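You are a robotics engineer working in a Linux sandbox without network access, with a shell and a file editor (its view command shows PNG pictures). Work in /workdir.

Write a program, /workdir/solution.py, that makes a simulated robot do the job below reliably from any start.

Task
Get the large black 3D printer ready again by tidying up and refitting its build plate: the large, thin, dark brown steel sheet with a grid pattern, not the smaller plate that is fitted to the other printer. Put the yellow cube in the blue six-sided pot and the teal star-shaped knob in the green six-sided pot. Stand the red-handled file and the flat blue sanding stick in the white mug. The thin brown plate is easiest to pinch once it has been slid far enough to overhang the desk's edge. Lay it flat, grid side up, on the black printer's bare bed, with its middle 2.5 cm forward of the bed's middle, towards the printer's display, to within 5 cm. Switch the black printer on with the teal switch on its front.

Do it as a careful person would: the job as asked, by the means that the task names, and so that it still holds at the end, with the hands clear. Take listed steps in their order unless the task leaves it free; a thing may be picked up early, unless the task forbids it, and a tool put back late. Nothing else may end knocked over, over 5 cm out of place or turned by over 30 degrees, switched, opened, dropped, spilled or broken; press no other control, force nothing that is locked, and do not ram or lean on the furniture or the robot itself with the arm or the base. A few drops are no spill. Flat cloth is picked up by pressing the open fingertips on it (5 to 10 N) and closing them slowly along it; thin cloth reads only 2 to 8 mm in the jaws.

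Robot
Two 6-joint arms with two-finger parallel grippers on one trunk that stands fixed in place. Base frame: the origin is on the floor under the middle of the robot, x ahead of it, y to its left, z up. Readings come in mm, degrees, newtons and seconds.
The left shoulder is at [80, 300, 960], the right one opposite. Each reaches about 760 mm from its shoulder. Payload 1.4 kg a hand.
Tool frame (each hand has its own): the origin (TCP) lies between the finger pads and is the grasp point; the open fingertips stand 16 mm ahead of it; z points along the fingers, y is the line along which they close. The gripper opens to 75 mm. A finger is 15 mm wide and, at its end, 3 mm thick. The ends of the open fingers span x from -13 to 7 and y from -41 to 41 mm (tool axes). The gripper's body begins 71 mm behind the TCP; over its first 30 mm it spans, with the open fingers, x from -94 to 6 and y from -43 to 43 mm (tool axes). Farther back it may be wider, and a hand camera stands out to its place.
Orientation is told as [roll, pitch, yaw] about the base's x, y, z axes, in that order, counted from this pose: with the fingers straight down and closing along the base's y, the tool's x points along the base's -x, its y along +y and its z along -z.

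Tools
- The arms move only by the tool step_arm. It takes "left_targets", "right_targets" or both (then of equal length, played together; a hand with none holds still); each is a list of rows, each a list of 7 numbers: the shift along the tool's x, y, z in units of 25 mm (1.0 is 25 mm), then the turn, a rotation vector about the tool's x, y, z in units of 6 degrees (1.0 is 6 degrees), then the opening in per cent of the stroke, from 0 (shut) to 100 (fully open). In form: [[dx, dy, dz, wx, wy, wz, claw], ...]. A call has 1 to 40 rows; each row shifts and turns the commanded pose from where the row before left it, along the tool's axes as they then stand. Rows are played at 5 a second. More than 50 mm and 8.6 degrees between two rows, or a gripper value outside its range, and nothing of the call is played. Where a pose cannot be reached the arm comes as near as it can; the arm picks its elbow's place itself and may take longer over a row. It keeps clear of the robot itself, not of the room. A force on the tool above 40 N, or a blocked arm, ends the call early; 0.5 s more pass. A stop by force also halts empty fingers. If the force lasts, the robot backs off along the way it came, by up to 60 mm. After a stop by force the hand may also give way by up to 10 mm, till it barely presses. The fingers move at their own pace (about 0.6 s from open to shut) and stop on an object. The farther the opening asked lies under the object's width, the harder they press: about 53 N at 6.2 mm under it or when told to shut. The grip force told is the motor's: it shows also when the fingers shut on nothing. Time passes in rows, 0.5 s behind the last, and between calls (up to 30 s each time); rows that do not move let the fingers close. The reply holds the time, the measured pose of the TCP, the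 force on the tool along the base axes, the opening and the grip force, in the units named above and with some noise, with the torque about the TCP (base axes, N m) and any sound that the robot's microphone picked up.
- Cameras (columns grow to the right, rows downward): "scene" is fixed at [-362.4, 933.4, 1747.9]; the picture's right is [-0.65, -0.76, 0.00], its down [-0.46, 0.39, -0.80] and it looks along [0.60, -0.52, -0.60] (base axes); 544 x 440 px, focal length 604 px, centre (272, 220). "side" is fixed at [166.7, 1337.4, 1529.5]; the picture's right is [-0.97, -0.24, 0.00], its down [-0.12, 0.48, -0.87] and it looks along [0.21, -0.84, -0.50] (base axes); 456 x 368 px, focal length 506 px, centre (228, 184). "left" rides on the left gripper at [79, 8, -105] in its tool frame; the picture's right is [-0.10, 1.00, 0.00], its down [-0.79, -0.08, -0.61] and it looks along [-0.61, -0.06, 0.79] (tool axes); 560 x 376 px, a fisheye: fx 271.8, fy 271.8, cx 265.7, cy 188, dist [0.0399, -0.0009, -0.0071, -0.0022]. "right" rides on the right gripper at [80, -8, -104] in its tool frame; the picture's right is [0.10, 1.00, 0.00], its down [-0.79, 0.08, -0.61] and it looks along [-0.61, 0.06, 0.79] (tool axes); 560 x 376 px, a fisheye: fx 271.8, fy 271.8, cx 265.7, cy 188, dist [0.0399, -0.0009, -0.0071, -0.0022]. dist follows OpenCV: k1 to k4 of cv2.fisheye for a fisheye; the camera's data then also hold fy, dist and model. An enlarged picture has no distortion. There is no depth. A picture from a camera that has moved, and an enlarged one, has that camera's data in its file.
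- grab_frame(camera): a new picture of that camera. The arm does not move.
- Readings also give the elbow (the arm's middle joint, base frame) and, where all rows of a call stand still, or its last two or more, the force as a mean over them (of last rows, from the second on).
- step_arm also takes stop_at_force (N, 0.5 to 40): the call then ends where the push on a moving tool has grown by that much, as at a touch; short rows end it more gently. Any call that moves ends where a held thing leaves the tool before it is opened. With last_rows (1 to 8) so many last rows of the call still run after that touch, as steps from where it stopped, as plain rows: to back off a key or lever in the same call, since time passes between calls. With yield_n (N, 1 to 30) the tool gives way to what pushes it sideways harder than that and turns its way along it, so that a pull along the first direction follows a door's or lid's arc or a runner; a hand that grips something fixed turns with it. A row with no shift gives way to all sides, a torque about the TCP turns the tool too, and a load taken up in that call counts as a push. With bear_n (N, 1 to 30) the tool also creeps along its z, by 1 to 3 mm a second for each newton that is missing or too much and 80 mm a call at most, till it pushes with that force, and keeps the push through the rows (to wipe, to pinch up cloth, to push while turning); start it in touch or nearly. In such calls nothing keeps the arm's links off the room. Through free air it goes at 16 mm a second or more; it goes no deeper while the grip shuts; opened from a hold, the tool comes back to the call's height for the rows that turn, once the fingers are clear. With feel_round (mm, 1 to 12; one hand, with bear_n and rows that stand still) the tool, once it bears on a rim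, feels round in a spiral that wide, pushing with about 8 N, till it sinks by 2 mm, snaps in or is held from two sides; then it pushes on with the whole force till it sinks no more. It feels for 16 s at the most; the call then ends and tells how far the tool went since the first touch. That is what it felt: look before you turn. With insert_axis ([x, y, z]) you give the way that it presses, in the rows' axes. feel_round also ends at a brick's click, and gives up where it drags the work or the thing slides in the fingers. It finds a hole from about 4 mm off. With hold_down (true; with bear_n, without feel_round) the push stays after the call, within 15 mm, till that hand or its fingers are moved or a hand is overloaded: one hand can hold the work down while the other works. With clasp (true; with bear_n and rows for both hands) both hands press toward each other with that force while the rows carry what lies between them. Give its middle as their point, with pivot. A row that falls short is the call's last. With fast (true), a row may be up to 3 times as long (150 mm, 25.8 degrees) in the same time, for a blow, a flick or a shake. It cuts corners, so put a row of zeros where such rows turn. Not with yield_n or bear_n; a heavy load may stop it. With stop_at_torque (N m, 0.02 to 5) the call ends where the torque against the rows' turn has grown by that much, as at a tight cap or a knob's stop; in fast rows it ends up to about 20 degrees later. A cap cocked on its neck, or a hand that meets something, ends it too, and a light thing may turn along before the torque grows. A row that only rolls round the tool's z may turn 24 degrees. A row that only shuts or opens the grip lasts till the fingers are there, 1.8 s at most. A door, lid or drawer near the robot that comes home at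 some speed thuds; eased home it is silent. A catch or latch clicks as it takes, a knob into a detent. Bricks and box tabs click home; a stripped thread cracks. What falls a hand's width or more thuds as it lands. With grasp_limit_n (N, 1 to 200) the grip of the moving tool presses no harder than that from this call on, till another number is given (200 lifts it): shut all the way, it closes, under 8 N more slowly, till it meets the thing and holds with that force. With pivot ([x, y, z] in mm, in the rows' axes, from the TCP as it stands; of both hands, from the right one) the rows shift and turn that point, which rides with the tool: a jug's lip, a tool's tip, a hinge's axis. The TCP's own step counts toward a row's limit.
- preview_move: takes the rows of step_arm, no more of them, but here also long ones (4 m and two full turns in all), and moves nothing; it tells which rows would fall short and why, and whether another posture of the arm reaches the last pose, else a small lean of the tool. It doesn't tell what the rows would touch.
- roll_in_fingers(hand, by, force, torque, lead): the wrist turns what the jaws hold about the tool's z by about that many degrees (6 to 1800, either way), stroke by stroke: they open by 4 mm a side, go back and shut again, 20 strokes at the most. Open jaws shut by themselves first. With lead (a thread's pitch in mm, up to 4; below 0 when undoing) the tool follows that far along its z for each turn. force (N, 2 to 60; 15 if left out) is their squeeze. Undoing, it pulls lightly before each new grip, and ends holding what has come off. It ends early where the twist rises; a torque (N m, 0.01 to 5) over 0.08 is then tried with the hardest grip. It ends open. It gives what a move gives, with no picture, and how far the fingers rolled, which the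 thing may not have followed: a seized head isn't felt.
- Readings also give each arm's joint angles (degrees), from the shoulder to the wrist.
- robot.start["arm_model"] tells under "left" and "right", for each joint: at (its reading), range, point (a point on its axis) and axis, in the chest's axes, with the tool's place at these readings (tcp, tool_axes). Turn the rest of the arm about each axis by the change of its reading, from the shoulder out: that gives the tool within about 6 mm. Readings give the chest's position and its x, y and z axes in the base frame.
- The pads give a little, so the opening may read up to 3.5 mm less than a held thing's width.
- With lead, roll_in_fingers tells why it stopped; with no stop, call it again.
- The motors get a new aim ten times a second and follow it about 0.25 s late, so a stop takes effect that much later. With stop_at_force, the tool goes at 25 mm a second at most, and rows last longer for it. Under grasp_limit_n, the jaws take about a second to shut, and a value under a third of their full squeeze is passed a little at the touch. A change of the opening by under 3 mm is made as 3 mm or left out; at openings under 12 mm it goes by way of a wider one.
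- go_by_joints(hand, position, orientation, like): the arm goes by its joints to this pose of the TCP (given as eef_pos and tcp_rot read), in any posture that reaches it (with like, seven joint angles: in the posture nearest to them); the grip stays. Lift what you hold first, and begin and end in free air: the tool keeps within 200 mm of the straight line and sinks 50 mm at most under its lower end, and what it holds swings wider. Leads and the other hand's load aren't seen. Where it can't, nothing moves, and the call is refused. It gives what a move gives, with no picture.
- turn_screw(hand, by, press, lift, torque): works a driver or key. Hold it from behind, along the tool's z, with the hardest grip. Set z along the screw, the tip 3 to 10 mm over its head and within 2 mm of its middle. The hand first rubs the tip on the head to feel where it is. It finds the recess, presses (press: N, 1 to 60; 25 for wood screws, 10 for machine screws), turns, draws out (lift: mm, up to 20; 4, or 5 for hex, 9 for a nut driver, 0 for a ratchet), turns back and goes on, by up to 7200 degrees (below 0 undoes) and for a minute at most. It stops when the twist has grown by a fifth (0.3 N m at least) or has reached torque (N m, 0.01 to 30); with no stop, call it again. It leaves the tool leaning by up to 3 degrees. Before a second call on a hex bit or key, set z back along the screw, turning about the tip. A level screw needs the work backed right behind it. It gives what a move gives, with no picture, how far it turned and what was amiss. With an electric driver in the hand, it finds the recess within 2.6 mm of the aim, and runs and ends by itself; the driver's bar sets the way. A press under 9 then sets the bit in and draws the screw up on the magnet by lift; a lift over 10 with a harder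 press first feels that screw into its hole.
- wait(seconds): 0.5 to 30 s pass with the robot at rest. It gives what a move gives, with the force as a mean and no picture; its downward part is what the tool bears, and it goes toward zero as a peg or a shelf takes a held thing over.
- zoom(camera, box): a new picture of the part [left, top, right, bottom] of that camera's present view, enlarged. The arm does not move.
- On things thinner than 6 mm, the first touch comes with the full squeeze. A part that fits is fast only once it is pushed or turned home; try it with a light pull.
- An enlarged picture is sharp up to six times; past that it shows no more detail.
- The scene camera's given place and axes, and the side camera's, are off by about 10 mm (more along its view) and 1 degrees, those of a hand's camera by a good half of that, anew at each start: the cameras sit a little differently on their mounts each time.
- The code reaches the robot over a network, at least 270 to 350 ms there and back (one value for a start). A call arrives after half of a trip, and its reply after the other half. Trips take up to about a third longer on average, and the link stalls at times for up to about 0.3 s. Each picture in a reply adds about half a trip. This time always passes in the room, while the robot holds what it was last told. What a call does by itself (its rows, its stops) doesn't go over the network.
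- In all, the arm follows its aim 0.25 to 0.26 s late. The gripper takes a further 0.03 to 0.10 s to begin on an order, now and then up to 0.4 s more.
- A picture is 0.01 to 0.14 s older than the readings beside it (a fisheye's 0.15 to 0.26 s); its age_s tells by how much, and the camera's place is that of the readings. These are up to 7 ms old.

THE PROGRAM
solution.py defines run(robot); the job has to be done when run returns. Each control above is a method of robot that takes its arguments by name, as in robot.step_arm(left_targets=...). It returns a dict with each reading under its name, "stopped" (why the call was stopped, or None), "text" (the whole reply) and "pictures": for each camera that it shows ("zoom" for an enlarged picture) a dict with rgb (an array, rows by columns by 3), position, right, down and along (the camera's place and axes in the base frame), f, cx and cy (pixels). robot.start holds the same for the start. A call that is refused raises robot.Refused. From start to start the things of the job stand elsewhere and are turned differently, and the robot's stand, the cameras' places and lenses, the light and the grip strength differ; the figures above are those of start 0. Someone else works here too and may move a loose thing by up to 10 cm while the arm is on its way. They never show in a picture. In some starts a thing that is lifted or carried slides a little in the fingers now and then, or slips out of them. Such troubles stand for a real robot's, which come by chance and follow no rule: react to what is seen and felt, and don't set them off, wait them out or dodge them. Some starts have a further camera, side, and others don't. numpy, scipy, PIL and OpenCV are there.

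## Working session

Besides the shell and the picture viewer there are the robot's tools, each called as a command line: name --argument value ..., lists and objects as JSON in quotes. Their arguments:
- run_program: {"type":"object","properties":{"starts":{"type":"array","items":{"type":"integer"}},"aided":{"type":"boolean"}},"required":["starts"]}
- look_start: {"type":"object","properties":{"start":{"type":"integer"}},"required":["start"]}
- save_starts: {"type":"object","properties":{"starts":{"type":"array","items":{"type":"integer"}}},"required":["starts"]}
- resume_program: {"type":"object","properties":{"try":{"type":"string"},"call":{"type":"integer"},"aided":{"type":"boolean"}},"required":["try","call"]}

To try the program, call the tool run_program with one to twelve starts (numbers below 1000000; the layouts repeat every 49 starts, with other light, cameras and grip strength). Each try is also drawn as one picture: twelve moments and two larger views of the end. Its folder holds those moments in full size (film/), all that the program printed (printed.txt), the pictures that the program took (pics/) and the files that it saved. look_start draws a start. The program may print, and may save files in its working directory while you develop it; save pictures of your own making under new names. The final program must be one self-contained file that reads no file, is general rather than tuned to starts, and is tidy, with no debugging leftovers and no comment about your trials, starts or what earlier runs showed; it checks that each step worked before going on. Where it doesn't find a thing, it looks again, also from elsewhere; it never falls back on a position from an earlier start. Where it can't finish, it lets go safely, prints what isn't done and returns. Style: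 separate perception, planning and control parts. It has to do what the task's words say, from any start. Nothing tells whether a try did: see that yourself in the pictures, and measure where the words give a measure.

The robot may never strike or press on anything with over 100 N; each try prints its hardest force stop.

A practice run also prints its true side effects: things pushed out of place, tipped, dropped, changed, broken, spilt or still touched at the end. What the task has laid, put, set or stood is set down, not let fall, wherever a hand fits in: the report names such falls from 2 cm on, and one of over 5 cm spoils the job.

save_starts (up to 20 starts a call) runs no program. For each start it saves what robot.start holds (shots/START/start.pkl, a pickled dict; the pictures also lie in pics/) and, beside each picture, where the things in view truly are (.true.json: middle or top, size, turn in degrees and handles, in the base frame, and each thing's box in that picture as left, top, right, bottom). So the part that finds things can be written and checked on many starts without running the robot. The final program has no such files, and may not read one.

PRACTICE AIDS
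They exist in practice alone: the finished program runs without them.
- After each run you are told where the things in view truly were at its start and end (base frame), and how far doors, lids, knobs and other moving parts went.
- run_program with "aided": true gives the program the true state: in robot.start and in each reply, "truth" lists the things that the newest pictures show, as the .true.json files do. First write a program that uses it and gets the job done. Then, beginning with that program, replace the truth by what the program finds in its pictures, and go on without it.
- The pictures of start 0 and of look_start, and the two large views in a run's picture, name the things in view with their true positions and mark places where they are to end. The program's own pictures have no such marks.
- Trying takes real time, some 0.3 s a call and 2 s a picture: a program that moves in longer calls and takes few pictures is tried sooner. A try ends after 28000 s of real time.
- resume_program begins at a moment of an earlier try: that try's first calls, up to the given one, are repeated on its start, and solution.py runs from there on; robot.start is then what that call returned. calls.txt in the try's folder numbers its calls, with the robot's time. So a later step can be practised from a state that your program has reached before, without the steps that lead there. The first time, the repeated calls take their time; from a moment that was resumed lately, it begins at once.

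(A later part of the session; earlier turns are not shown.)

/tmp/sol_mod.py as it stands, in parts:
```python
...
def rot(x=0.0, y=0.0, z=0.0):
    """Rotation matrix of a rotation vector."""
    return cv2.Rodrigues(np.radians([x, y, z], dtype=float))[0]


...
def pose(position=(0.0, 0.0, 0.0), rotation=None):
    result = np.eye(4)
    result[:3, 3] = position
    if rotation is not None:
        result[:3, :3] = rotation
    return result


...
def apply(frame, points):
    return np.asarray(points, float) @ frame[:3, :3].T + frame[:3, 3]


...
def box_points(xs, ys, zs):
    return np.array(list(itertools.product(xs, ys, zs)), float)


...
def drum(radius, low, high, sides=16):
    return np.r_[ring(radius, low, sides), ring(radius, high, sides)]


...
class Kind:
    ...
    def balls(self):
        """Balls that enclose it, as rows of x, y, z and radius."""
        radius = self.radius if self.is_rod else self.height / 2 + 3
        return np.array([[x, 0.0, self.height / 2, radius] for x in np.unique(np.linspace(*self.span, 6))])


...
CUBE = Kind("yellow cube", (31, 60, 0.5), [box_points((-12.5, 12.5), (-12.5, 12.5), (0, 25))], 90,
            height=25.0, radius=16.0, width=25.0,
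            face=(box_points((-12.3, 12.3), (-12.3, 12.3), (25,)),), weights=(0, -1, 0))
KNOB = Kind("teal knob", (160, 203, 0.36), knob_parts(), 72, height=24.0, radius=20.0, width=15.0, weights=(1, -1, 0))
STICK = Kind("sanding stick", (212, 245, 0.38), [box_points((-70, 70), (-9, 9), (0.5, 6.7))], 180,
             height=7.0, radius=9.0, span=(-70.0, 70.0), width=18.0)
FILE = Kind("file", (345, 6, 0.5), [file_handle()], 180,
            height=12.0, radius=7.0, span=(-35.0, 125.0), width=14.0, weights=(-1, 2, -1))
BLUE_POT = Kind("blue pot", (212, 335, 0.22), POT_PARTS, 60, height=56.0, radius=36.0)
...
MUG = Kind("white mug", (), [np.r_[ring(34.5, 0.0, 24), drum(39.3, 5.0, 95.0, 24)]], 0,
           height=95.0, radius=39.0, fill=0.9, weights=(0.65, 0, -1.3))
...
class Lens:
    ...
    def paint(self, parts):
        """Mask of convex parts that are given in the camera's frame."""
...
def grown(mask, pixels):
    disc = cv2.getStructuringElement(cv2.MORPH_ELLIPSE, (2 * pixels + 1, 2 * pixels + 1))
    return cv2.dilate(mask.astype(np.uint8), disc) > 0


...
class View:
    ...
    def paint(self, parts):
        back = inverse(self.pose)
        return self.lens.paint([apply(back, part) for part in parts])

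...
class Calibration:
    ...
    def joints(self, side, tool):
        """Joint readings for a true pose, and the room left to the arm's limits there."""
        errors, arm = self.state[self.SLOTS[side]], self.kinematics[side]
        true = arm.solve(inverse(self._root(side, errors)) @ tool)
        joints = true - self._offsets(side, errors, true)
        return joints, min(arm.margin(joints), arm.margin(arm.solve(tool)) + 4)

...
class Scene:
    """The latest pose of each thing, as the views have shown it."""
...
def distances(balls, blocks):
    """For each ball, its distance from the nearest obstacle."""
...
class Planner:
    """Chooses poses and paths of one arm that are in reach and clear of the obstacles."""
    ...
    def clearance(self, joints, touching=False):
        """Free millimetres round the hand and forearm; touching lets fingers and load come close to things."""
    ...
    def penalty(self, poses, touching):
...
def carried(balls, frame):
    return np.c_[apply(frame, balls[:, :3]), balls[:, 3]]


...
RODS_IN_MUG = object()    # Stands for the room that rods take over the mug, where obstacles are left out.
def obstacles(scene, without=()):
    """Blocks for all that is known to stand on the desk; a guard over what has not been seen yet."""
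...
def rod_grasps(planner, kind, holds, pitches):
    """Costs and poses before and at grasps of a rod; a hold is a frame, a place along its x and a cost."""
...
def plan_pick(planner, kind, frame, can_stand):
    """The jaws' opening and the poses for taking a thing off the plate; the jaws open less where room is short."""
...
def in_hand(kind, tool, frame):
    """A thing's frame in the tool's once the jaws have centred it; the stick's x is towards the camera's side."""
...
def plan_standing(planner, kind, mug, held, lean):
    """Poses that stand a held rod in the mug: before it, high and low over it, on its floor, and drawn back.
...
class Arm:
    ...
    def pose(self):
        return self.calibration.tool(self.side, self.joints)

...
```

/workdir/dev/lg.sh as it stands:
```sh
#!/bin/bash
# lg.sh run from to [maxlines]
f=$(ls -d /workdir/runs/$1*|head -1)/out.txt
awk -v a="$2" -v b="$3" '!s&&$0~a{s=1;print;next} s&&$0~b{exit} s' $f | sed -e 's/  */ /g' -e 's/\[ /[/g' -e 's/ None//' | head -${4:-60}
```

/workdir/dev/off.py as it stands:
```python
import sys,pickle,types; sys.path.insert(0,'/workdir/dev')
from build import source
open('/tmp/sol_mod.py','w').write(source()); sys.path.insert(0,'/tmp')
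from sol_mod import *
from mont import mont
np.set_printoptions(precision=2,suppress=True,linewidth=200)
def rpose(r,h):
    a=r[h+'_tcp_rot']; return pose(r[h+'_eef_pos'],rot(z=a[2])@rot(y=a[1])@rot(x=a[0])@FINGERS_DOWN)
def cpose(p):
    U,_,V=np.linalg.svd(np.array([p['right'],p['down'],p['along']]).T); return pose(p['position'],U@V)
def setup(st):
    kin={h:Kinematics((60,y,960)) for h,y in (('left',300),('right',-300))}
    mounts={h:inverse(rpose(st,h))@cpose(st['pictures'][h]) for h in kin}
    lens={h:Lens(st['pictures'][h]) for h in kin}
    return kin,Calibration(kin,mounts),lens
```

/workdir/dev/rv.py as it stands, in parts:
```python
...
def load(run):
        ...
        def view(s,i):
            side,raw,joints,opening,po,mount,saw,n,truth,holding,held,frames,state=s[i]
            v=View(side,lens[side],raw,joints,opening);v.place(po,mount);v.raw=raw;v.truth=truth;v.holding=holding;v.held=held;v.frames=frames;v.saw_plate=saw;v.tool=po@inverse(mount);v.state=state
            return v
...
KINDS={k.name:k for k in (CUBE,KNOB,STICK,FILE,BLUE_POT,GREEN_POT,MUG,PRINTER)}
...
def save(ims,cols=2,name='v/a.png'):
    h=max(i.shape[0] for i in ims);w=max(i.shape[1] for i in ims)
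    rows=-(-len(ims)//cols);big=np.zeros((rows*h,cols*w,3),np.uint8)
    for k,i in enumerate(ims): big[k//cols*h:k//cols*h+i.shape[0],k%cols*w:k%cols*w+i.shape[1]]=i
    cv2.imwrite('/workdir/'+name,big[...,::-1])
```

run_program --starts '[300,301,309]' --aided true

```text
start 300: the program ran to its end; ended at 337 s after 179 calls; force stops 0; side effects: none; picture: runs/028_start300/film.png
truly, at the start (base frame, mm): test cube middle [605.0, 222.0, 754.0], turned -90.0 degrees; printed plant pot middle [480.0, 347.0, 768.0], turned -75.0 degrees; printed star knob middle [605.0, 152.0, 753.0], turned -90.0 degrees; printed plant pot middle [548.0, 472.0, 768.0], turned 130.0 degrees; hand file middle [485.0, 167.0, 747.0], turned -90.0 degrees; mug middle [727.0, 446.0, 787.0], turned 7.0 degrees; sanding stick middle [540.0, 172.0, 745.0], turned -90.0 degrees; build plate middle [538.0, 142.0, 746.0], turned -90.0 degrees; portal printer bed compartment top [778.0, -340.0, 885.0], turned -90.0 degrees; portal printer power switch middle [505.0, -208.0, 794.0], slid to 0.0 (shut 0.0, open 14.0); portal printer print button middle [511.0, -395.0, 796.0], slid to -0.0 (shut 0.0, open 3.0); portal printer heat button middle [511.0, -435.0, 796.0], slid to -0.0 (shut 0.0, open 3.0); portal printer level button middle [511.0, -475.0, 796.0], slid to -0.0 (shut 0.0, open 3.0); middle desk unit top drawer middle [628.0, 182.0, 627.0], slid to 0.0 (shut 0.0, open 400.0); portal printer bed middle [790.0, -340.0, 875.0], slid to -70.0 (shut -70.0, open 90.0); left desk unit top drawer middle [628.0, 550.0, 627.0], slid to 0.0 (shut 0.0, open 400.0)
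truly, at the end (base frame, mm): test cube middle [491.0, 343.0, 756.0], turned -82.0 degrees; printed plant pot middle [489.0, 344.0, 768.0], turned -73.0 degrees; printed star knob middle [547.0, 472.0, 756.0], turned -60.0 degrees; printed plant pot middle [548.0, 472.0, 768.0], turned 130.0 degrees; hand file middle [704.0, 432.0, 814.0], turned 68.0 degrees; mug middle [727.0, 446.0, 787.0], turned 7.0 degrees; sanding stick middle [691.0, 451.0, 817.0], turned -172.0 degrees; build plate middle [745.0, -347.0, 893.0], turned -91.0 degrees; portal printer bed compartment top [778.0, -340.0, 885.0], turned -90.0 degrees; portal printer power switch middle [505.0, -222.0, 794.0], slid to 14.0 (shut 0.0, open 14.0); portal printer level button middle [511.0, -475.0, 796.0], slid to -0.0 (shut 0.0, open 3.0); portal printer heat button middle [511.0, -435.0, 796.0], slid to -0.0 (shut 0.0, open 3.0); portal printer print button middle [511.0, -395.0, 796.0], slid to -0.0 (shut 0.0, open 3.0); filament spool middle [575.0, -718.0, 858.0], turned -172.0 degrees; spool stand front roller middle [521.0, -726.0, 762.0], turned to 0.4 degrees (shut 0.0, open 360.0); spool stand middle [575.0, -718.0, 760.0], turned -82.0 degrees
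truly, parts that move: portal printer power switch slides from 0 (shut) to 14 (open) mm: 0 at the start, 0 to 14 on the way, 14 at the end; portal printer print button slides from 0 (shut) to 3 (open) mm: -0 at the start, -0 to -0 on the way, -0 at the end; portal printer heat button slides from 0 (shut) to 3 (open) mm: -0 at the start, -0 to -0 on the way, -0 at the end; portal printer level button slides from 0 (shut) to 3 (open) mm: -0 at the start, -0 to -0 on the way, -0 at the end; middle desk unit top drawer slides from 0 (shut) to 400 (open) mm: 0 at the start, 0 to 0 on the way, 0 at the end; portal printer bed slides from -70 (shut) to 90 (open) mm: -70 at the start, -70 to -70 on the way, -70 at the end; left desk unit top drawer slides from 0 (shut) to 400 (open) mm: 0 at the start, 0 to 0 on the way, 0 at the end; portal printer gantry slides from 0 (shut) to 250 (open) mm: 250 at the start, 250 to 250 on the way, 250 at the end
All done.
time 336.7

start 301: the program ran to its end; ended at 298 s after 154 calls; force stops 0; side effects: none; picture: runs/028_start301/film.png
truly, at the start (base frame, mm): test cube middle [555.0, 336.0, 754.0], turned -90.0 degrees; printed plant pot middle [398.0, 598.0, 768.0], turned -114.0 degrees; printed star knob middle [555.0, 266.0, 753.0], turned -90.0 degrees; printed plant pot middle [561.0, 478.0, 768.0], turned 92.0 degrees; hand file middle [435.0, 281.0, 747.0], turned -90.0 degrees; mug middle [744.0, 442.0, 787.0], turned 23.0 degrees; sanding stick middle [490.0, 286.0, 745.0], turned -90.0 degrees; build plate middle [488.0, 256.0, 746.0], turned -90.0 degrees; portal printer bed compartment top [728.0, -340.0, 885.0], turned -90.0 degrees; portal printer power switch middle [455.0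, -208.0, 794.0], slid to 0.0 (shut 0.0, open 14.0); portal printer print button middle [461.0, -395.0, 796.0], slid to -0.0 (shut 0.0, open 3.0); portal printer heat button middle [461.0, -435.0, 796.0], slid to -0.0 (shut 0.0, open 3.0); portal printer level button middle [461.0, -475.0, 796.0], slid to -0.0 (shut 0.0, open 3.0); desk light power switch middle [371.0, 843.0, 694.0], slid to 14.0 (shut 0.0, open 14.0); portal printer bed middle [740.0, -340.0, 875.0], slid to -70.0 (shut -70.0, open 90.0); portal printer gantry middle [668.0, -357.0, 1195.0], slid to 250.0 (shut 0.0, open 250.0)
truly, at the end (base frame, mm): test cube middle [397.0, 599.0, 756.0], turned -47.0 degrees; printed plant pot middle [397.0, 599.0, 768.0], turned -112.0 degrees; printed star knob middle [560.0, 477.0, 756.0], turned -67.0 degrees; printed plant pot middle [561.0, 478.0, 768.0], turned 92.0 degrees; hand file middle [715.0, 427.0, 814.0], turned 41.0 degrees; mug middle [743.0, 442.0, 787.0], turned 23.0 degrees; sanding stick middle [726.0, 417.0, 816.0], turned -174.0 degrees; build plate middle [696.0, -346.0, 893.0], turned -90.0 degrees; portal printer bed compartment top [728.0, -340.0, 885.0], turned -90.0 degrees; portal printer power switch middle [455.0, -222.0, 794.0], slid to 14.0 (shut 0.0, open 14.0); portal printer level button middle [461.0, -475.0, 796.0], slid to -0.0 (shut 0.0, open 3.0); portal printer heat button middle [461.0, -435.0, 796.0], slid to -0.0 (shut 0.0, open 3.0); portal printer print button middle [461.0, -395.0, 796.0], slid to -0.0 (shut 0.0, open 3.0); filament spool middle [525.0, -718.0, 858.0], turned -172.0 degrees; spool stand middle [525.0, -718.0, 760.0], turned -82.0 degrees
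truly, parts that move: portal printer power switch slides from 0 (shut) to 14 (open) mm: 0 at the start, 0 to 14 on the way, 14 at the end; portal printer print button slides from 0 (shut) to 3 (open) mm: -0 at the start, -0 to -0 on the way, -0 at the end; portal printer heat button slides from 0 (shut) to 3 (open) mm: -0 at the start, -0 to -0 on the way, -0 at the end; portal printer level button slides from 0 (shut) to 3 (open) mm: -0 at the start, -0 to -0 on the way, -0 at the end; desk light power switch slides from 0 (shut) to 14 (open) mm: 14 at the start, 14 to 14 on the way, 14 at the end; portal printer bed slides from -70 (shut) to 90 (open) mm: -70 at the start, -70 to -70 on the way, -70 at the end; portal printer gantry slides from 0 (shut) to 250 (open) mm: 250 at the start, 250 to 250 on the way, 250 at the end; portal printer print head slides from -135 (shut) to 135 (open) mm: 130 at the start, 130 to 130 on the way, 130 at the end
All done.
time 296.9

start 309: the program ran to its end; ended at 298 s after 161 calls; force stops 0; side effects: none; picture: runs/028_start309/film.png
truly, at the start (base frame, mm): test cube middle [505.0, 318.0, 754.0], turned -90.0 degrees; printed plant pot middle [357.0, 443.0, 768.0], turned 93.0 degrees; printed star knob middle [505.0, 248.0, 753.0], turned -90.0 degrees; printed plant pot middle [476.0, 512.0, 768.0], turned 167.0 degrees; hand file middle [385.0, 263.0, 747.0], turned -90.0 degrees; mug middle [682.0, 406.0, 787.0], turned 14.0 degrees; sanding stick middle [440.0, 268.0, 745.0], turned -90.0 degrees; build plate middle [438.0, 238.0, 746.0], turned -90.0 degrees; portal printer bed compartment top [678.0, -290.0, 885.0], turned -90.0 degrees; portal printer power switch middle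 [405.0, -158.0, 794.0], slid to 0.0 (shut 0.0, open 14.0); portal printer print button middle [411.0, -345.0, 796.0], slid to -0.0 (shut 0.0, open 3.0); portal printer heat button middle [411.0, -385.0, 796.0], slid to -0.0 (shut 0.0, open 3.0); portal printer level button middle [411.0, -425.0, 796.0], slid to -0.0 (shut 0.0, open 3.0); portal printer bed middle [690.0, -290.0, 875.0], slid to -70.0 (shut -70.0, open 90.0); desk light power switch middle [321.0, 893.0, 694.0], slid to 14.0 (shut 0.0, open 14.0); filament spool middle [475.0, -668.0, 858.0], turned -172.0 degrees
truly, at the end (base frame, mm): test cube middle [356.0, 444.0, 756.0], turned -53.0 degrees; printed plant pot middle [360.0, 443.0, 768.0], turned 96.0 degrees; printed star knob middle [476.0, 513.0, 756.0], turned -50.0 degrees; printed plant pot middle [476.0, 512.0, 768.0], turned 167.0 degrees; hand file middle [653.0, 395.0, 814.0], turned 38.0 degrees; mug middle [682.0, 406.0, 787.0], turned 14.0 degrees; sanding stick middle [654.0, 415.0, 817.0], turned 175.0 degrees; build plate middle [649.0, -289.0, 891.0], turned -90.0 degrees; portal printer bed compartment top [678.0, -290.0, 885.0], turned -90.0 degrees; portal printer level button middle [411.0, -425.0, 796.0], slid to -0.0 (shut 0.0, open 3.0); filament spool middle [475.0, -668.0, 858.0], turned -172.0 degrees; portal printer heat button middle [411.0, -385.0, 796.0], slid to -0.0 (shut 0.0, open 3.0); spool stand front roller middle [421.0, -676.0, 762.0], turned to 0.4 degrees (shut 0.0, open 360.0); portal printer print button middle [411.0, -345.0, 796.0], slid to -0.0 (shut 0.0, open 3.0); spool stand middle [475.0, -668.0, 760.0], turned -82.0 degrees; portal printer print head middle [599.0, -420.0, 1198.0], slid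 to 130.0 (shut -135.0, open 135.0)
truly, parts that move: portal printer power switch slides from 0 (shut) to 14 (open) mm: 0 at the start, 0 to 14 on the way, 14 at the end; portal printer print button slides from 0 (shut) to 3 (open) mm: -0 at the start, -0 to -0 on the way, -0 at the end; portal printer heat button slides from 0 (shut) to 3 (open) mm: -0 at the start, -0 to -0 on the way, -0 at the end; portal printer level button slides from 0 (shut) to 3 (open) mm: -0 at the start, -0 to -0 on the way, -0 at the end; portal printer bed slides from -70 (shut) to 90 (open) mm: -70 at the start, -70 to -70 on the way, -70 at the end; desk light power switch slides from 0 (shut) to 14 (open) mm: 14 at the start, 14 to 14 on the way, 14 at the end; portal printer gantry slides from 0 (shut) to 250 (open) mm: 250 at the start, 250 to 250 on the way, 250 at the end; portal printer print head slides from -135 (shut) to 135 (open) mm: 130 at the start, 130 to 130 on the way, 130 at the end
All done.
time 297.4
```

```bash
cd /workdir && for r in 028_start300 028_start301 028_start309; do echo == $r; dev/lg.sh $r "pick yellow" "pick teal" 40; done; python3 dev/sm.py 028
```

```text
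== 028_start300
 50.5 #23 pick yellow cube
 54.5 #24 tr l [576 227 820] F [-12 2 1] w 46.6 q [-9 57 57 47 5 -7]
 54.5 #25 look 9 plate True [546.4 138.4 -0.5]
 54.5 #25 find yellow cube 0.93 [602. 218.3 741. ] -1
 57.4 #26 settle 0 [0.9 0.4 -1. ] [0.9 0.4 -1. ]
 57.4 #26 st l [597 219 767] F [-8 1 2] w 46.6 err [0.9 0.4 -1. ] 0.2
 59.1 #27 grip (0,) l [597 219 767] F [-5 1 1] w 24.0
 61.4 #28 st l [577 220 816] F [8 -2 -1] w 24.0 | d [3.5 4. -1.3] foot 789.0 err [-0.4 1.2 -3.8] 0.4
 61.4 #28 put_in_pot yellow cube
 63.9 #29 tr l [472 351 846] F [-2 -2 0] w 24.0 | d [2.7 1.1 -1.4] foot 817.0 q [6 35 90 42 2 0]
 63.9 #30 look 10 plate True [546.8 138.5 -0.6]
 63.9 #30 find blue pot 0.84 [479.6 344.7 739.9] 15
 67.3 #31 st l [475 343 786] F [-3 0 3] w 24.0 | d [2.6 3.1 -1.7] foot 757.0 err [-1.1 -1.6 -2. ] 0.5
 68.8 #32 TRUTH test cube [481.0, 346.0, 756.0] -85.0 0 [744.0, 769.0]
 68.8 #32 grip (30.0,) l [475 343 786] F [0 0 0] w 30.0
 71.0 #33 st l [474 345 846] F [-1 -1 -2] w 30.0 err [-1.3 1. -0.9] 0.3
 73.0 #34 tr l [484 340 903] F [-7 0 -1] w 0.0 q [5 52 48 82 2 0]
 73.0 #35 look 11 plate True [546.7 138.5 -0.6]
 73.0 #35 find blue pot 0.91 [479.7 343.7 740. ] 14
 73.0 #35 inside True
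== 028_start301
 53.2 #23 pick yellow cube
 56.6 #24 tr l [536 330 821] F [-2 0 1] w 46.9 q [4 44 81 35 -2 9]
 56.6 #25 look 9 plate True [497.9 255. -0. ]
 56.6 #25 find yellow cube 1.00 [552.6 334.8 741. ] -0
 59.7 #26 settle 0 [1. -1.2 -0.4] [1. -1.2 -0.4]
 59.7 #26 st l [547 334 768] F [-4 0 1] w 46.9 err [1. -1.2 -0.4] 0.1
 60.9 #27 grip (0,) l [549 334 768] F [-1 0 1] w 24.0
 63.1 #28 st l [527 335 820] F [5 0 -1] w 24.0 | d [4. -1.6 0.3] foot 792.0 err [-0.5 -0.3 -0.5] 0.2
 63.1 #28 put_in_pot yellow cube
 66.5 #29 tr l [393 603 848] F [-6 -5 -1] w 24.0 | d [3.6 1.5 -0.2] foot 820.0 q [42 40 80 45 1 2]
 66.5 #30 look 10 plate False [497.9 255. -0. ]
 66.5 #30 find blue pot 0.84 [396.3 599. 740. ] 36
 70.0 #31 st l [394 597 784] F [-3 -2 2] w 24.0 | d [2.8 2.3 -0.3] foot 755.0 err [-0.1 -0.4 -1.1] 0.1
 71.6 #32 TRUTH test cube [398.0, 600.0, 757.0] -47.0 1 [744.0, 770.0]
 71.6 #32 TRUTH printed plant pot-14 [398.0, 600.0, 768.0] -112.0 1 [740.0, 797.0]
 71.6 #32 grip (30.0,) l [394 597 784] F [-4 -2 2] w 29.6
 73.8 #33 st l [395 597 848] F [2 1 -1] w 29.9 err [0.2 -0.7 -0.3] 0.1
 75.4 #34 tr l [386 581 905] F [-9 -6 -2] w 0.0 q [40 41 65 67 1 2]
 75.4 #35 look 11 plate True [497.8 255. -0. ]
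 75.4 #35 find blue pot 0.95 [395.9 597.7 740. ] 38
 75.4 #35 inside True
== 028_start309
 53.0 #23 pick yellow cube
 56.4 #24 tr l [464 309 819] F [0 0 2] w 47.0 q [2 28 108 22 -1 -2]
 56.4 #25 look 9 plate True [448. 235. -0.3]
 56.4 #25 find yellow cube 1.00 [502.8 314.9 741. ] -0
 58.2 #26 tr l [477 315 818] F [-5 -1 1] w 47.0 q [3 31 104 23 -1 0]
 58.2 #27 look 10 plate True [448.1 235.2 -0.3]
 58.2 #27 find yellow cube 1.00 [502.8 315.3 741. ] -1
 64.2 #31 settle 3 [-0. -1.7 -1.4] [-1. -2.2 -1.7]
 64.2 #31 st l [495 313 767] F [8 0 -2] w 47.0 err [-1.3 -2.1 -1.8] 0.1
 66.0 #32 TRUTH test cube [506.0, 316.0, 754.0] -91.0 1 [741.0, 767.0]
 66.0 #32 grip (0,) l [496 313 767] F [4 0 0] w 24.1
 68.3 #33 st l [476 317 819] F [7 0 -2] w 24.1 | d [2.9 1. 0.9] foot 793.0 err [-1.6 1.4 -1.3] 0.8
 68.3 #33 put_in_pot yellow cube
 70.8 #34 tr l [346 433 844] F [-1 -1 1] w 24.1 | d [3.6 1.1 0.8] foot 817.0 q [26 12 122 28 0 -1]
 70.8 #35 look 11 plate True [448.1 235.2 -0.3]
 70.8 #35 find blue pot 0.81 [356.8 440.7 740. ] 4
 74.1 #36 st l [350 439 789] F [-1 0 2] w 24.1 | d [3.1 1.3 1.1] foot 762.0 err [-1.8 1.1 -1.9] 0.6
 75.3 #37 TRUTH test cube [354.0, 444.0, 756.0] -55.0 0 [744.0, 769.0]
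 75.3 #37 grip (30.0,) l [349 439 788] F [-1 0 2] w 30.1
 77.6 #38 st l [351 438 847] F [-2 0 -3] w 30.1 err [-0.3 -0.1 0.4] 0.4
 79.5 #39 tr l [362 426 912] F [-5 -2 -1] w 0.0 q [24 23 93 63 0 -4]
 79.5 #40 look 12 plate True [448. 235.2 -0.3]
 79.5 #40 find blue pot 0.78 [355.5 440.4 740. ] 3
 79.5 #40 inside True
028_start300 336.7
    76.2 pick teal knob: printed star knob [589, 203, 753] -90 0 [741, 765]
    129.7 hidden False
    164.5 pick sanding stick: printed plant pot-9 [481, 345, 769] -75 3 [739, 798]
    165.5 pick sanding stick: test cube [481, 346, 758] -85 3 [744, 771]
    168.8 pick sanding stick: test cube [491, 343, 756] -82 0 [744, 769]
    168.8 pick sanding stick: printed plant pot-9 [489, 344, 768] -73 0 [740, 796]
    191.6 hidden False
028_start301 296.9
    71.6 put_in_pot yellow cube: printed plant pot-14 [398, 600, 768] -112 1 [740, 797]
028_start309 297.4
    66.0 pick yellow cube: test cube [506, 316, 754] -91 1 [741, 767]
    89.0 pick teal knob: printed star knob [503, 248, 753] -90 0 [741, 765]
    118.0 pick file: test cube [356, 444, 756] -53 0 [744, 769]
    118.0 pick file: printed plant pot12 [360, 443, 768] 96 0 [740, 796]
    160.0 pick sanding stick: sanding stick [442, 269, 745] -90 2 [741, 749]
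```

```bash
cd /workdir && dev/lg.sh 028_start300 "pick file" "hand_over" 90; echo; dev/lg.sh 028_start309 "pick file" "stand_in" 20
```

```text
 99.9 #52 pick file
 103.7 #53 tr l [482 225 817] F [-3 2 -2] w 36.0 q [-1 44 85 53 -7 -90]
 103.7 #54 look 16 plate True [546.9 138.6 -0.6]
 103.7 #54 find file 1.00 [482.7 209.7 741. ] -91
 106.8 #55 settle 0 [0.5 0.6 1.1] [0.5 0.6 1.1]
 106.8 #55 st l [483 209 760] F [-3 1 4] w 36.0 err [0.4 0.6 1.1] 0.3
 108.0 #56 grip (0,) l [483 208 760] F [-4 1 3] w 13.0
 110.3 #57 st l [482 219 816] F [1 -1 -4] w 12.8 | d [2.2 -0.8 -0.6] foot 796.0 el 0/0 tilt 0/0 err [-0.6 0.9 -2.3] 0.5
 110.3 #57 stand_in_mug file
 110.3 #57 locate white mug
 114.3 #58 tr l [577 564 908] F [4 2 2] w 12.8 | d [-3.1 3. -0.4] foot 808.0 el 44/44 tilt 44/44 q [28 54 46 47 -6 14]
 114.3 #59 look 17 plate False [546.9 138.6 -0.6]
 114.3 #59 find white mug 0.98 [709.4 440.3 740.1] -3
 118.3 #60 tr l [657 367 974] F [-1 0 2] w 12.8 | d [-0.2 4.5 -2.7] foot 849.0 el 77/78 tilt 89/89 q [-3 37 94 -28 34 8]
 123.0 #63 settle 2 [-1.5 -0.3 -6.1] [0.6 -0.3 -2.2]
 123.0 #63 st l [718 396 972] F [0 0 1] w 12.8 | d [-0.8 2. -1.8] foot 848.0 el 77/78 tilt 90/90 err [0.6 -0.3 -2.2] 0.3
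 124.8 #64 st l [715 402 940] F [4 0 1] w 12.8 | d [-0.6 1.7 -1.5] foot 816.0 el 77/78 tilt 89/89 err [0.3 -0.2 -5.2] 0.8
 126.4 #65 st l [711 408 915] F [0 0 2] w 12.8 | d [0.1 2.5 -1.7] foot 791.0 el 77/78 tilt 89/89 err [-1.2 0.5 -4.9] 1.0
 128.1 #66 st l [708 413 890] F [1 -2 1] w 12.8 | d [-0.5 1.7 -2. ] foot 766.0 el 77/76 tilt 89/89 err [-0.9 -0.4 -3.6] 0.8
 129.7 #67 st l [706 419 870] F [0 -1 2] w 12.8 | d [0.5 1.9 -1.6] foot 746.0 el 77/81 tilt 90/91 err [0.3 0.8 3. ] 0.3
 129.7 #68 look 18 plate False [546.9 138.6 -0.6]
 129.7 #68 hidden False
 133.8 #69 st l [659 368 976] F [6 0 -1] w 12.8 | d [-0.4 4.9 -3.4] foot 851.0 el 77/78 tilt 90/90 err [-0.8 1.5 -5.7] 0.5
 133.8 #69 locate white mug
 137.0 #70 tr l [582 557 910] F [1 0 2] w 12.8 | d [-3.1 2. -0.6] foot 808.0 el 45/45 tilt 45/45 q [27 54 46 46 -6 14]
 137.0 #71 look 19 plate False [546.9 138.6 -0.6]
 137.0 #71 find white mug 0.97 [708.2 440.7 740.1] -5
 141.0 #72 tr l [657 368 975] F [-1 1 2] w 12.8 | d [-0.1 4.5 -1.8] foot 851.0 el 77/78 tilt 89/90 q [-3 37 94 -28 34 8]
 143.4 #73 settle 0 [0. 0.9 -2.1] [0. 0.9 -2.1]
 143.4 #73 st l [716 398 972] F [-1 -1 2] w 12.8 | d [-0.9 2.6 -1.8] foot 848.0 el 77/78 tilt 90/90 err [0. 0.9 -2.1] 0.5
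 145.2 #74 st l [712 404 941] F [4 0 2] w 12.8 | d [-0.1 2.4 -1.7] foot 817.0 el 77/78 tilt 89/89 err [-1.5 1. -4.9] 0.8
 146.8 #75 st l [708 409 915] F [0 1 2] w 12.8 | d [-0. 2.1 -1.7] foot 791.0 el 77/78 tilt 89/89 err [-1.9 0.9 -3.9] 0.6
 148.5 #76 st l [706 413 889] F [0 -1 3] w 12.8 | d [0.1 2.4 -1.7] foot 765.0 el 77/76 tilt 89/89 err [-2. -0.6 -4.8] 1.1
 150.1 #77 st l [705 418 870] F [0 -1 3] w 12.8 | d [-0.3 2.2 -1.6] foot 746.0 el 77/81 tilt 91/91 err [-0. -0.9 2.9] 0.7
 150.1 #78 look 20 plate False [546.9 138.6 -0.6]
 150.1 #78 hidden False
 152.0 #79 TRUTH hand file [717.0, 427.0, 824.0] 114.0 89 [746.0, 902.0]
 152.0 #79 grip (44.0,) l [705 418 870] F [0 0 2] w 43.8
 154.2 #80 TRUTH hand file [699.0, 434.0, 815.0] 62.0 123 [744.0, 885.0]
 154.2 #80 st l [654 390 905] F [7 1 -3] w 43.8 err [1. 0.5 -1.8] 0.4
 157.2 #81 tr l [584 406 931] F [-5 -2 -1] w 0.0 q [11 39 67 39 3 0]
 157.2 #82 look 21 plate True [546.9 138.7 -0.6]
 157.2 #82 find white mug 0.85 [709.4 439.5 740.1] -9
 157.2 #82 lean 288 0.73
 157.2 #82 inside True
 157.2 #82 pick sanding stick
 161.4 #83 tr l [539 234 815] F [3 0 0] w 40.0 q [0 57 60 64 -7 -89]
 161.4 #84 look 22 plate True [547. 138.7 -0.6]
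 161.4 #84 find sanding stick 0.95 [537.3 168.3 741. ] 89
 164.5 #85 TRUTH printed plant pot-9 [481.0, 345.0, 769.0] -75.0 3 [739.0, 798.0]
 165.5 #86 TRUTH test cube [481.0, 346.0, 758.0] -85.0 3 [744.0, 771.0]
 167.6 #88 settle 3 [1.1 -0.4 3.3] [0.6 -1.7 3.1]
 167.6 #88 st l [539 217 760] F [0 0 5] w 40.0 err [0.6 -1.7 3.1] 0.4
 168.8 #89 TRUTH test cube [491.0, 343.0, 756.0] -82.0 0 [744.0, 769.0]
 168.8 #89 TRUTH printed plant pot-9 [489.0, 344.0, 768.0] -73.0 0 [740.0, 796.0]
 168.8 #89 grip (0,) l [537 216 759] F [-4 1 5] w 13.2
 171.0 #90 st l [537 228 814] F [1 0 -2] w 13.2 | d [2. -0.7 -0.6] foot 795.0 el 0/0 tilt 0/0 err [-1.4 -0.7 -1.7] 0.2
 171.0 #90 stand_in_mug sanding stick
 171.0 #90 locate white mug
 175.1 #91 tr l [581 556 908] F [-11 -6 -2] w 13.2 | d [-2.4 1.9 -1.2] foot 811.0 el 45/45 tilt 45/45 q [27 53 48 45 -6 14]
 175.1 #92 look 23 plate False [547. 138.7 -0.6]
 175.1 #92 find white mug 0.88 [708.8 441.1 740.1] -9
 175.1 #92 lean 252 0.96
 178.8 #93 tr l [621 409 1029] F [2 0 4] w 13.2 | d [-0.4 5.3 -2.3] foot 909.0 el 90/84 tilt 90/90 q [4 23 101 -22 24 -3]
 184.8 #97 settle 3 [-1.2 -0.1 -3.4] [1.3 0.7 1.7]
 184.8 #97 st l [680 441 973] F [-5 -1 2] w 13.2 | d [-0.3 2.6 -1.9] foot 853.0 el 90/84 tilt 90/91 err [1.2 0.7 1.7] 0.5
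 186.7 #98 st l [679 441 942] F [-1 0 2] w 13.2 | d [0.9 2.8 -2.5] foot 822.0 el 90/84 tilt 90/90 err [-0.5 -0. -3.2] 0.3
 188.3 #99 st l [679 440 916] F [1 0 1] w 13.2 | d [0.3 3.4 -2.7] foot 795.0 el 90/84 tilt 90/90 err [-0.5 -0.1 -2.9] 0.5
 190.0 #100 st l [678 440 887] F [0 0 3] w 13.2 | d [0. 5.8 -3. ] foot 766.0 el 90/84 tilt 90/90 err [-0.8 -0.7 -4.6] 0.5
 191.6 #101 st l [679 441 867] F [-2 -1 3] w 13.2 | d [0. 3.4 -2.5] foot 747.0 el 90/84 tilt 90/90 err [-0.1 0.9 2.8] 0.5
 191.6 #102 look 24 plate False [547. 138.7 -0.6]
 191.6 #102 hidden False
 196.6 #103 st l [621 410 1031] F [6 2 0] w 13.2 | d [-0.7 4.3 -2.7] foot 910.0 el 90/84 tilt 90/89 err [0.1 -0.2 -4.3] 0.3
 196.6 #103 locate white mug
 199.8 #104 tr l [582 557 910] F [-8 -5 -1] w 13.2 | d [-2.6 2. -0.7] foot 814.0 el 45/44 tilt 45/44 q [27 54 46 46 -6 14]
 199.8 #105 look 25 plate False [547. 138.7 -0.6]
 199.8 #105 find white mug 0.88 [708.9 440.6 740.1] -10
 199.8 #105 lean 252 0.93
 203.6 #106 tr l [621 410 1033] F [1 1 3] w 13.2 | d [-0.7 3.9 -2.8] foot 912.0 el 90/84 tilt 90/89 q [4 23 101 -22 24 -3]
 209.7 #110 settle 3 [-0.5 1.4 -3.1] [-0.4 1.6 -2.1]
 209.7 #110 st l [678 441 969] F [3 0 -1] w 13.2 | d [-0.4 2.1 -3. ] foot 848.0 el 90/84 tilt 90/89 err [-0.4 1.6 -2.1] 0.2
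 211.5 #111 st l [678 442 939] F [-1 0 1] w 13.2 | d [0. 1.7 -2. ] foot 819.0 el 90/84 tilt 90/89 err [-0.2 0.8 -3.8] 0.4
 213.1 #112 st l [679 438 913] F [0 0 2] w 13.2 | d [-1.1 5.4 -2.5] foot 792.0 el 89/84 tilt 89/89 err [-0.1 -2.2 -4.2] 0.6
 214.8 #113 st l [678 442 887] F [0 -1 2] w 13.2 | d [-0.3 2.2 -2.3] foot 766.0 el 89/87 tilt 90/89 err [-1. 1.9 -3.3] 0.6
 216.4 #114 st l [679 439 867] F [-5 -1 4] w 13.2 | d [-0.5 5. -2.2] foot 747.0 el 89/84 tilt 91/90 err [0.2 -0.3 2.5] 0.7
 216.4 #115 look 26 plate False [547. 138.7 -0.6]
 216.4 #115 hidden False
 218.1 #116 TRUTH hand file [704.0, 432.0, 814.0] 68.0 124 [744.0, 884.0]
 218.1 #116 grip (44.0,) l [678 439 862] F [-2 0 2] w 44.2
 220.5 #117 st l [627 413 900] F [4 0 -2] w 44.2 err [0.3 0.7 -4.4] 0.3

 106.8 #57 pick file
 110.5 #58 tr l [379 309 818] F [5 1 -2] w 36.0 q [15 24 117 39 -9 -77]
 110.5 #59 look 17 plate True [448.6 235.1 -0.3]
 110.5 #59 find file 1.00 [383.8 305.7 741. ] -90
 116.8 #63 settle 3 [-1.7 0.4 0. ] [-1.5 0. -0.1]
 116.8 #63 st l [382 304 759] F [-2 1 6] w 35.8 err [-1.7 -0. -0. ] 0.4
 118.0 #64 TRUTH test cube [356.0, 444.0, 756.0] -53.0 0 [744.0, 769.0]
 118.0 #64 TRUTH printed plant pot12 [360.0, 443.0, 768.0] 96.0 0 [740.0, 796.0]
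 118.0 #64 grip (0,) l [383 304 759] F [-2 1 4] w 13.0
 120.2 #65 st l [383 315 818] F [0 -1 -2] w 13.0 | d [2. 0.5 -0.3] foot 798.0 el 0/0 tilt 0/0 err [-0.6 1. -0.3] 0.3
```

```bash
cd /workdir/dev && cat > t21.py <<'E'
from rv import *
V=load('028_start300')
ims=[]
for i in (18,24,22):
    v=V.view(i);mug=v.frames['white mug']
    wall = ~grown(~v.paint([apply(mug, drum(MUG.radius, 0, MUG.height))]), 22) & v.lens.lit
    print(i,(v.grey&wall).sum()/max(1,wall.sum()),wall.sum(),v.light,np.percentile(v.saturation[wall],(10,50,90)) if wall.sum() else 0)
    im=v.raw.copy();e=cv2.Canny(wall.astype(np.uint8)*255,10,20)>0;im[e]=(0,255,0)
    im2=im.copy();im2[wall&~v.grey]=(255,0,255)
    ims+=[im,im2]
save(ims,2)
E
python3 t21.py
```

```text
18 0.47512363254907836 13346 138.44540405273438 [0.32 0.36 0.39]
24 0.2485908976192479 11887 115.85073852539062 [0.35 0.37 0.4 ]
22 0.8448275862068966 1392 136.6295166015625 [0.33 0.38 0.41]
```

View /workdir/v/a.png

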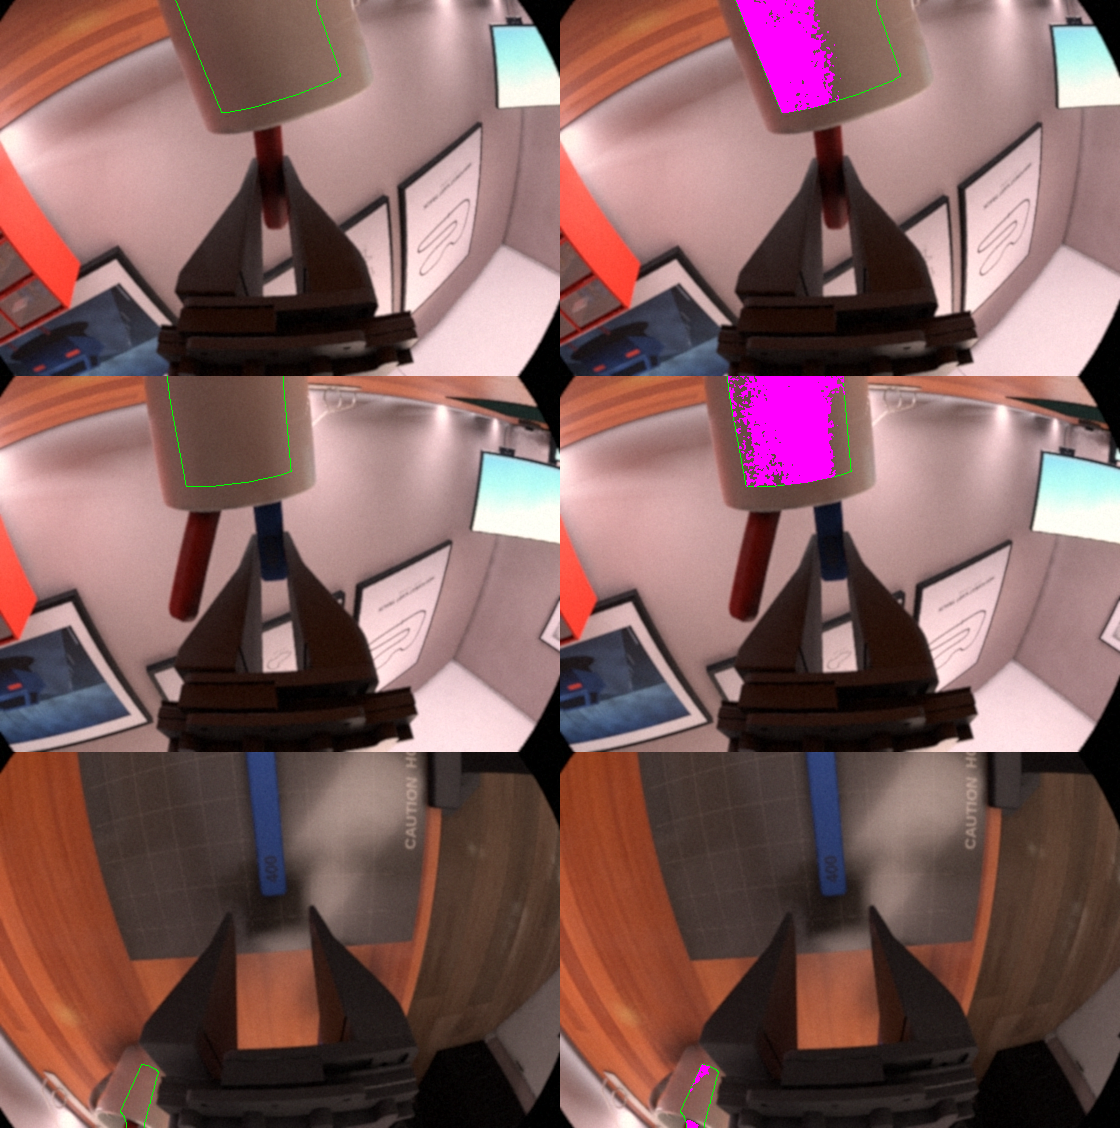

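```bash
cd /workdir/dev && cat > t22.py <<'E'
from rv import *
import sol_mod
def replay(run,i,kind,stowed):
    V=load(run);v=V.view(i)
    st=pickle.load(open('/workdir/shots/0/start.pkl','rb'));kin,cal,lens=setup(st)
    cal.state=v.state.copy()
    sc=Scene(cal);sc.surveying=False
    for n,f in v.frames.items(): sc.frames[KINDS[n]]=f
    sc.stowed=set(stowed)
    pl=Planner(cal,'left',obstacles(sc,(kind,)),40)
    def standing(held):
        p=Planner(cal,'left',obstacles(sc,(kind,RODS_IN_MUG)),44)
        return plan_standing(p,kind,sc.frames[MUG],held,None)
    fr=sc.frames[kind]
    op,poses=plan_pick(pl,kind,fr,standing)
    g=poses[1];print(run,op,g[:3,3],g[:3,2],g[:3,0],'room',pl.clearance(cal.joints('left',g)[0],True))
    pot=sc.frames[BLUE_POT];print('pot',pot[:3,3])
    cs=apply(g,box_points((-94,),(-43,0,43),(-71,-101)));print(np.c_[cs-pot[:3,3]-(0,0,56),np.hypot(*(cs-pot[:3,3])[:,:2].T)])
    b=carried(pl.balls,g);d=distances(b,pl.blocks);print(pl.balls[d.argmin()],d.min())
    ways=(fr,fr@pose(rotation=rot(z=180)))
    ends=[(fr,x,c) for x,c in ((0,0),(12,4),(-14,4),(24,9))] if kind is FILE else [(w,x,c) for w in ways for x,c in ((-52,0),(-38,6))]
    for c,ps in sorted(rod_grasps(pl,kind,ends,(-18,-26,-9,0,10,20)),key=lambda o:o[0])[:14]:
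        print('%.1f %.1f'%(c,pl.penalty(ps,True)),ps[1][:3,3],ps[1][:3,2],bool(standing(in_hand(kind,ps[1],fr))))
replay('028_start309',17,FILE,(CUBE,KNOB))
replay('028_start300',22,STICK,(CUBE,KNOB,FILE))
E
python3 t22.py
```

```text
028_start309 36.0 [378.89 298.66 758.93] [-0.   -0.16 -0.99] [-0.01 -0.99  0.16] room 22.810689906182965
pot [355.53 440.36 739.97]
[[ 67.38 -38.18  18.38  77.45]
 [ 67.43 -33.49  48.01  75.29]
 [ 24.39 -37.75  18.38  44.95]
 [ 24.43 -33.06  48.01  41.11]
 [-18.61 -37.33  18.38  41.71]
 [-18.57 -32.64  48.01  37.55]]
[  2. -21.  13.   4.] 20.711335003649552
4.5 13.2 [378.92 301.25 758.95] [-0.   -0.31 -0.95] True
8.5 inf [378.94 303.53 758.63] [-0.   -0.44 -0.9 ] True
8.5 9.0 [378.8  289.25 758.95] [-0.   -0.31 -0.95] True
8.5 inf [379.06 315.25 758.95] [-0.   -0.31 -0.95] True
9.0 0.0 [378.89 298.66 758.93] [-0.   -0.16 -0.99] True
12.5 inf [378.82 291.53 758.63] [-0.   -0.44 -0.9 ] True
12.5 inf [379.08 317.53 758.63] [-0.   -0.44 -0.9 ] True
13.0 0.0 [378.77 286.66 758.92] [-0.   -0.16 -0.99] True
13.0 0.0 [379.03 312.66 758.93] [-0.   -0.16 -0.99] True
13.5 0.0 [378.87 296.11 758.5 ] [ 0.  0. -1.] True
13.5 0.9 [378.68 277.25 758.95] [-0.   -0.31 -0.95] True
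17.5 0.0 [378.75 284.11 758.5 ] [ 0.  0. -1.] True
17.5 0.0 [379.01 310.11 758.5 ] [ 0.  0. -1.] True
17.5 inf [378.7  279.53 758.63] [-0.   -0.44 -0.9 ] True
028_start300 40.0 [537.09 224.32 756.94] [-0.   -0.16 -0.99] [-0.   -0.99  0.16] room 16.447599790203775
pot [479.73 343.66 739.98]
[[100.82 -15.59  16.38 102.02]
 [100.84 -10.9   46.01 101.43]
 [ 57.82 -15.4   16.38  59.84]
 [ 57.84 -10.7   46.01  58.83]
 [ 14.82 -15.2   16.38  21.23]
 [ 14.84 -10.51  46.01  18.19]]
[-57.  29. -66.  13.] 16.459078987868363
3.8 inf [536.62 120.63 756.91] [ 0.    0.31 -0.95] True
5.2 inf [537.1  226.9  756.96] [-0.   -0.31 -0.95] True
7.8 inf [536.61 118.35 756.59] [ 0.    0.44 -0.9 ] True
8.3 inf [536.64 123.21 756.89] [ 0.    0.16 -0.99] True
9.2 inf [537.11 229.18 756.64] [-0.   -0.44 -0.9 ] True
9.7 1.6 [537.09 224.32 756.94] [-0.   -0.16 -0.99] True
9.8 inf [536.69 134.63 756.92] [ 0.    0.31 -0.95] True
11.2 inf [537.04 212.9  756.95] [-0.   -0.31 -0.95] True
12.8 inf [536.65 125.77 756.46] [ 0.  0. -1.] True
13.8 inf [536.68 132.35 756.6 ] [ 0.    0.44 -0.9 ] True
14.2 0.0 [537.08 221.76 756.51] [ 0.  0. -1.] True
14.3 inf [536.7  137.21 756.89] [ 0.    0.16 -0.99] True
15.2 inf [537.05 215.18 756.64] [-0.   -0.44 -0.9 ] True
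15.7 0.0 [537.03 210.32 756.93] [-0.   -0.16 -0.99] True
```

```bash
cd /workdir && sed -n 84,92p runs/028_start300/calls.txt | cut -c1-200; ls runs/028_start300/pics | head -5; cat > solution.py <<'E'
import numpy as np
def run(robot):
    for cam in ('scene','side'):
        try: p=robot.grab_frame(camera=cam)['pictures'][cam]
        except Exception as e: print(e); continue
        d=np.array([510,290,810])-np.array(p['position'])
        u=p['cx']+p['f']*d@p['right']/(d@p['along']);v=p['cy']+p['f']*d@p['down']/(d@p['along'])
        robot.zoom(camera=cam,box=[int(u-60),int(v-50),int(u+60),int(v+50)])
    robot.grab_frame(camera='right')
E
```

```text
84 161.7 s grab_frame
85 164.5 s step_arm
86 165.5 s step_arm
87 166.5 s step_arm
88 167.6 s step_arm
89 168.8 s step_arm
90 171.0 s step_arm
91 175.1 s step_arm
92 175.3 s grab_frame
000_left.json
000_left.png
000_right.json
000_right.png
000_scene.json
```

resume_program --try "028_start300" --call 88 --aided true

```text
start 300: the program ran to its end; ended at 170 s after 5 calls; force stops 0; side effects: planter is still touched; picture: runs/029_start300/film.png
truly, at the start (base frame, mm): test cube middle [605.0, 222.0, 754.0], turned -90.0 degrees; printed plant pot middle [480.0, 347.0, 768.0], turned -75.0 degrees; printed star knob middle [605.0, 152.0, 753.0], turned -90.0 degrees; printed plant pot middle [548.0, 472.0, 768.0], turned 130.0 degrees; hand file middle [485.0, 167.0, 747.0], turned -90.0 degrees; mug middle [727.0, 446.0, 787.0], turned 7.0 degrees; sanding stick middle [540.0, 172.0, 745.0], turned -90.0 degrees; build plate middle [538.0, 142.0, 746.0], turned -90.0 degrees; portal printer bed compartment top [778.0, -340.0, 885.0], turned -90.0 degrees; portal printer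 power switch middle [505.0, -208.0, 794.0], slid to 0.0 (shut 0.0, open 14.0); portal printer print button middle [511.0, -395.0, 796.0], slid to -0.0 (shut 0.0, open 3.0); portal printer heat button middle [511.0, -435.0, 796.0], slid to -0.0 (shut 0.0, open 3.0); portal printer level button middle [511.0, -475.0, 796.0], slid to -0.0 (shut 0.0, open 3.0); middle desk unit top drawer middle [628.0, 182.0, 627.0], slid to 0.0 (shut 0.0, open 400.0); portal printer bed middle [790.0, -340.0, 875.0], slid to -70.0 (shut -70.0, open 90.0); left desk unit top drawer middle [628.0, 550.0, 627.0], slid to 0.0 (shut 0.0, open 400.0)
truly, at the end (base frame, mm): test cube middle [481.0, 345.0, 758.0], turned -85.0 degrees; printed plant pot middle [482.0, 345.0, 769.0], turned -76.0 degrees; printed star knob middle [547.0, 472.0, 756.0], turned -60.0 degrees; printed plant pot middle [548.0, 472.0, 768.0], turned 130.0 degrees; hand file middle [699.0, 434.0, 815.0], turned 62.0 degrees; mug middle [727.0, 446.0, 787.0], turned 7.0 degrees; sanding stick middle [540.0, 172.0, 745.0], turned -90.0 degrees; build plate middle [537.0, 142.0, 746.0], turned -90.0 degrees; portal printer bed compartment top [778.0, -340.0, 885.0], turned -90.0 degrees; portal printer power switch middle [505.0, -208.0, 794.0], slid to 0.0 (shut 0.0, open 14.0); middle desk unit top drawer middle [628.0, 182.0, 627.0], slid to 0.0 (shut 0.0, open 400.0); middle desk unit fourth drawer middle [628.0, 182.0, 525.0], slid to 0.0 (shut 0.0, open 400.0); portal printer level button middle [511.0, -475.0, 796.0], slid to -0.0 (shut 0.0, open 3.0); portal printer heat button middle [511.0, -435.0, 796.0], slid to -0.0 (shut 0.0, open 3.0); left desk unit top drawer middle [628.0, 550.0, 627.0], slid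 to 0.0 (shut 0.0, open 400.0); portal printer print button middle [511.0, -395.0, 796.0], slid to -0.0 (shut 0.0, open 3.0)
truly, parts that move: portal printer power switch slides from 0 (shut) to 14 (open) mm: 0 at the start, 0 to 0 on the way, 0 at the end; portal printer print button slides from 0 (shut) to 3 (open) mm: -0 at the start, -0 to -0 on the way, -0 at the end; portal printer heat button slides from 0 (shut) to 3 (open) mm: -0 at the start, -0 to -0 on the way, -0 at the end; portal printer level button slides from 0 (shut) to 3 (open) mm: -0 at the start, -0 to -0 on the way, -0 at the end; middle desk unit top drawer slides from 0 (shut) to 400 (open) mm: 0 at the start, 0 to 0 on the way, 0 at the end; portal printer bed slides from -70 (shut) to 90 (open) mm: -70 at the start, -70 to -70 on the way, -70 at the end; left desk unit top drawer slides from 0 (shut) to 400 (open) mm: 0 at the start, 0 to 0 on the way, 0 at the end; portal printer gantry slides from 0 (shut) to 250 (open) mm: 250 at the start, 250 to 250 on the way, 250 at the end
```

```bash
cd /workdir && ls runs/029_start300/pics; python3 - <<'E'
import glob,cv2,numpy as np
fs=[f for f in sorted(glob.glob('/workdir/runs/029_start300/pics/*.png')) if 'zoom' in f or f.endswith('right.png')]
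print(fs)
ims=[cv2.imread(f) for f in fs][-3:]
ims=[np.clip(255*(i/255.)**0.6,0,255).astype(np.uint8) for i in ims]
h=max(i.shape[0] for i in ims)
cv2.imwrite('/workdir/v/a.png',np.hstack([np.pad(i,((0,h-i.shape[0]),(0,0),(0,0))) for i in ims]))
E
```

```text
114_scene.json
114_scene.png
115_zoom.json
115_zoom.png
116_side.json
116_side.png
117_zoom.json
117_zoom.png
118_right.json
118_right.png
['/workdir/runs/029_start300/pics/115_zoom.png', '/workdir/runs/029_start300/pics/117_zoom.png', '/workdir/runs/029_start300/pics/118_right.png']
```

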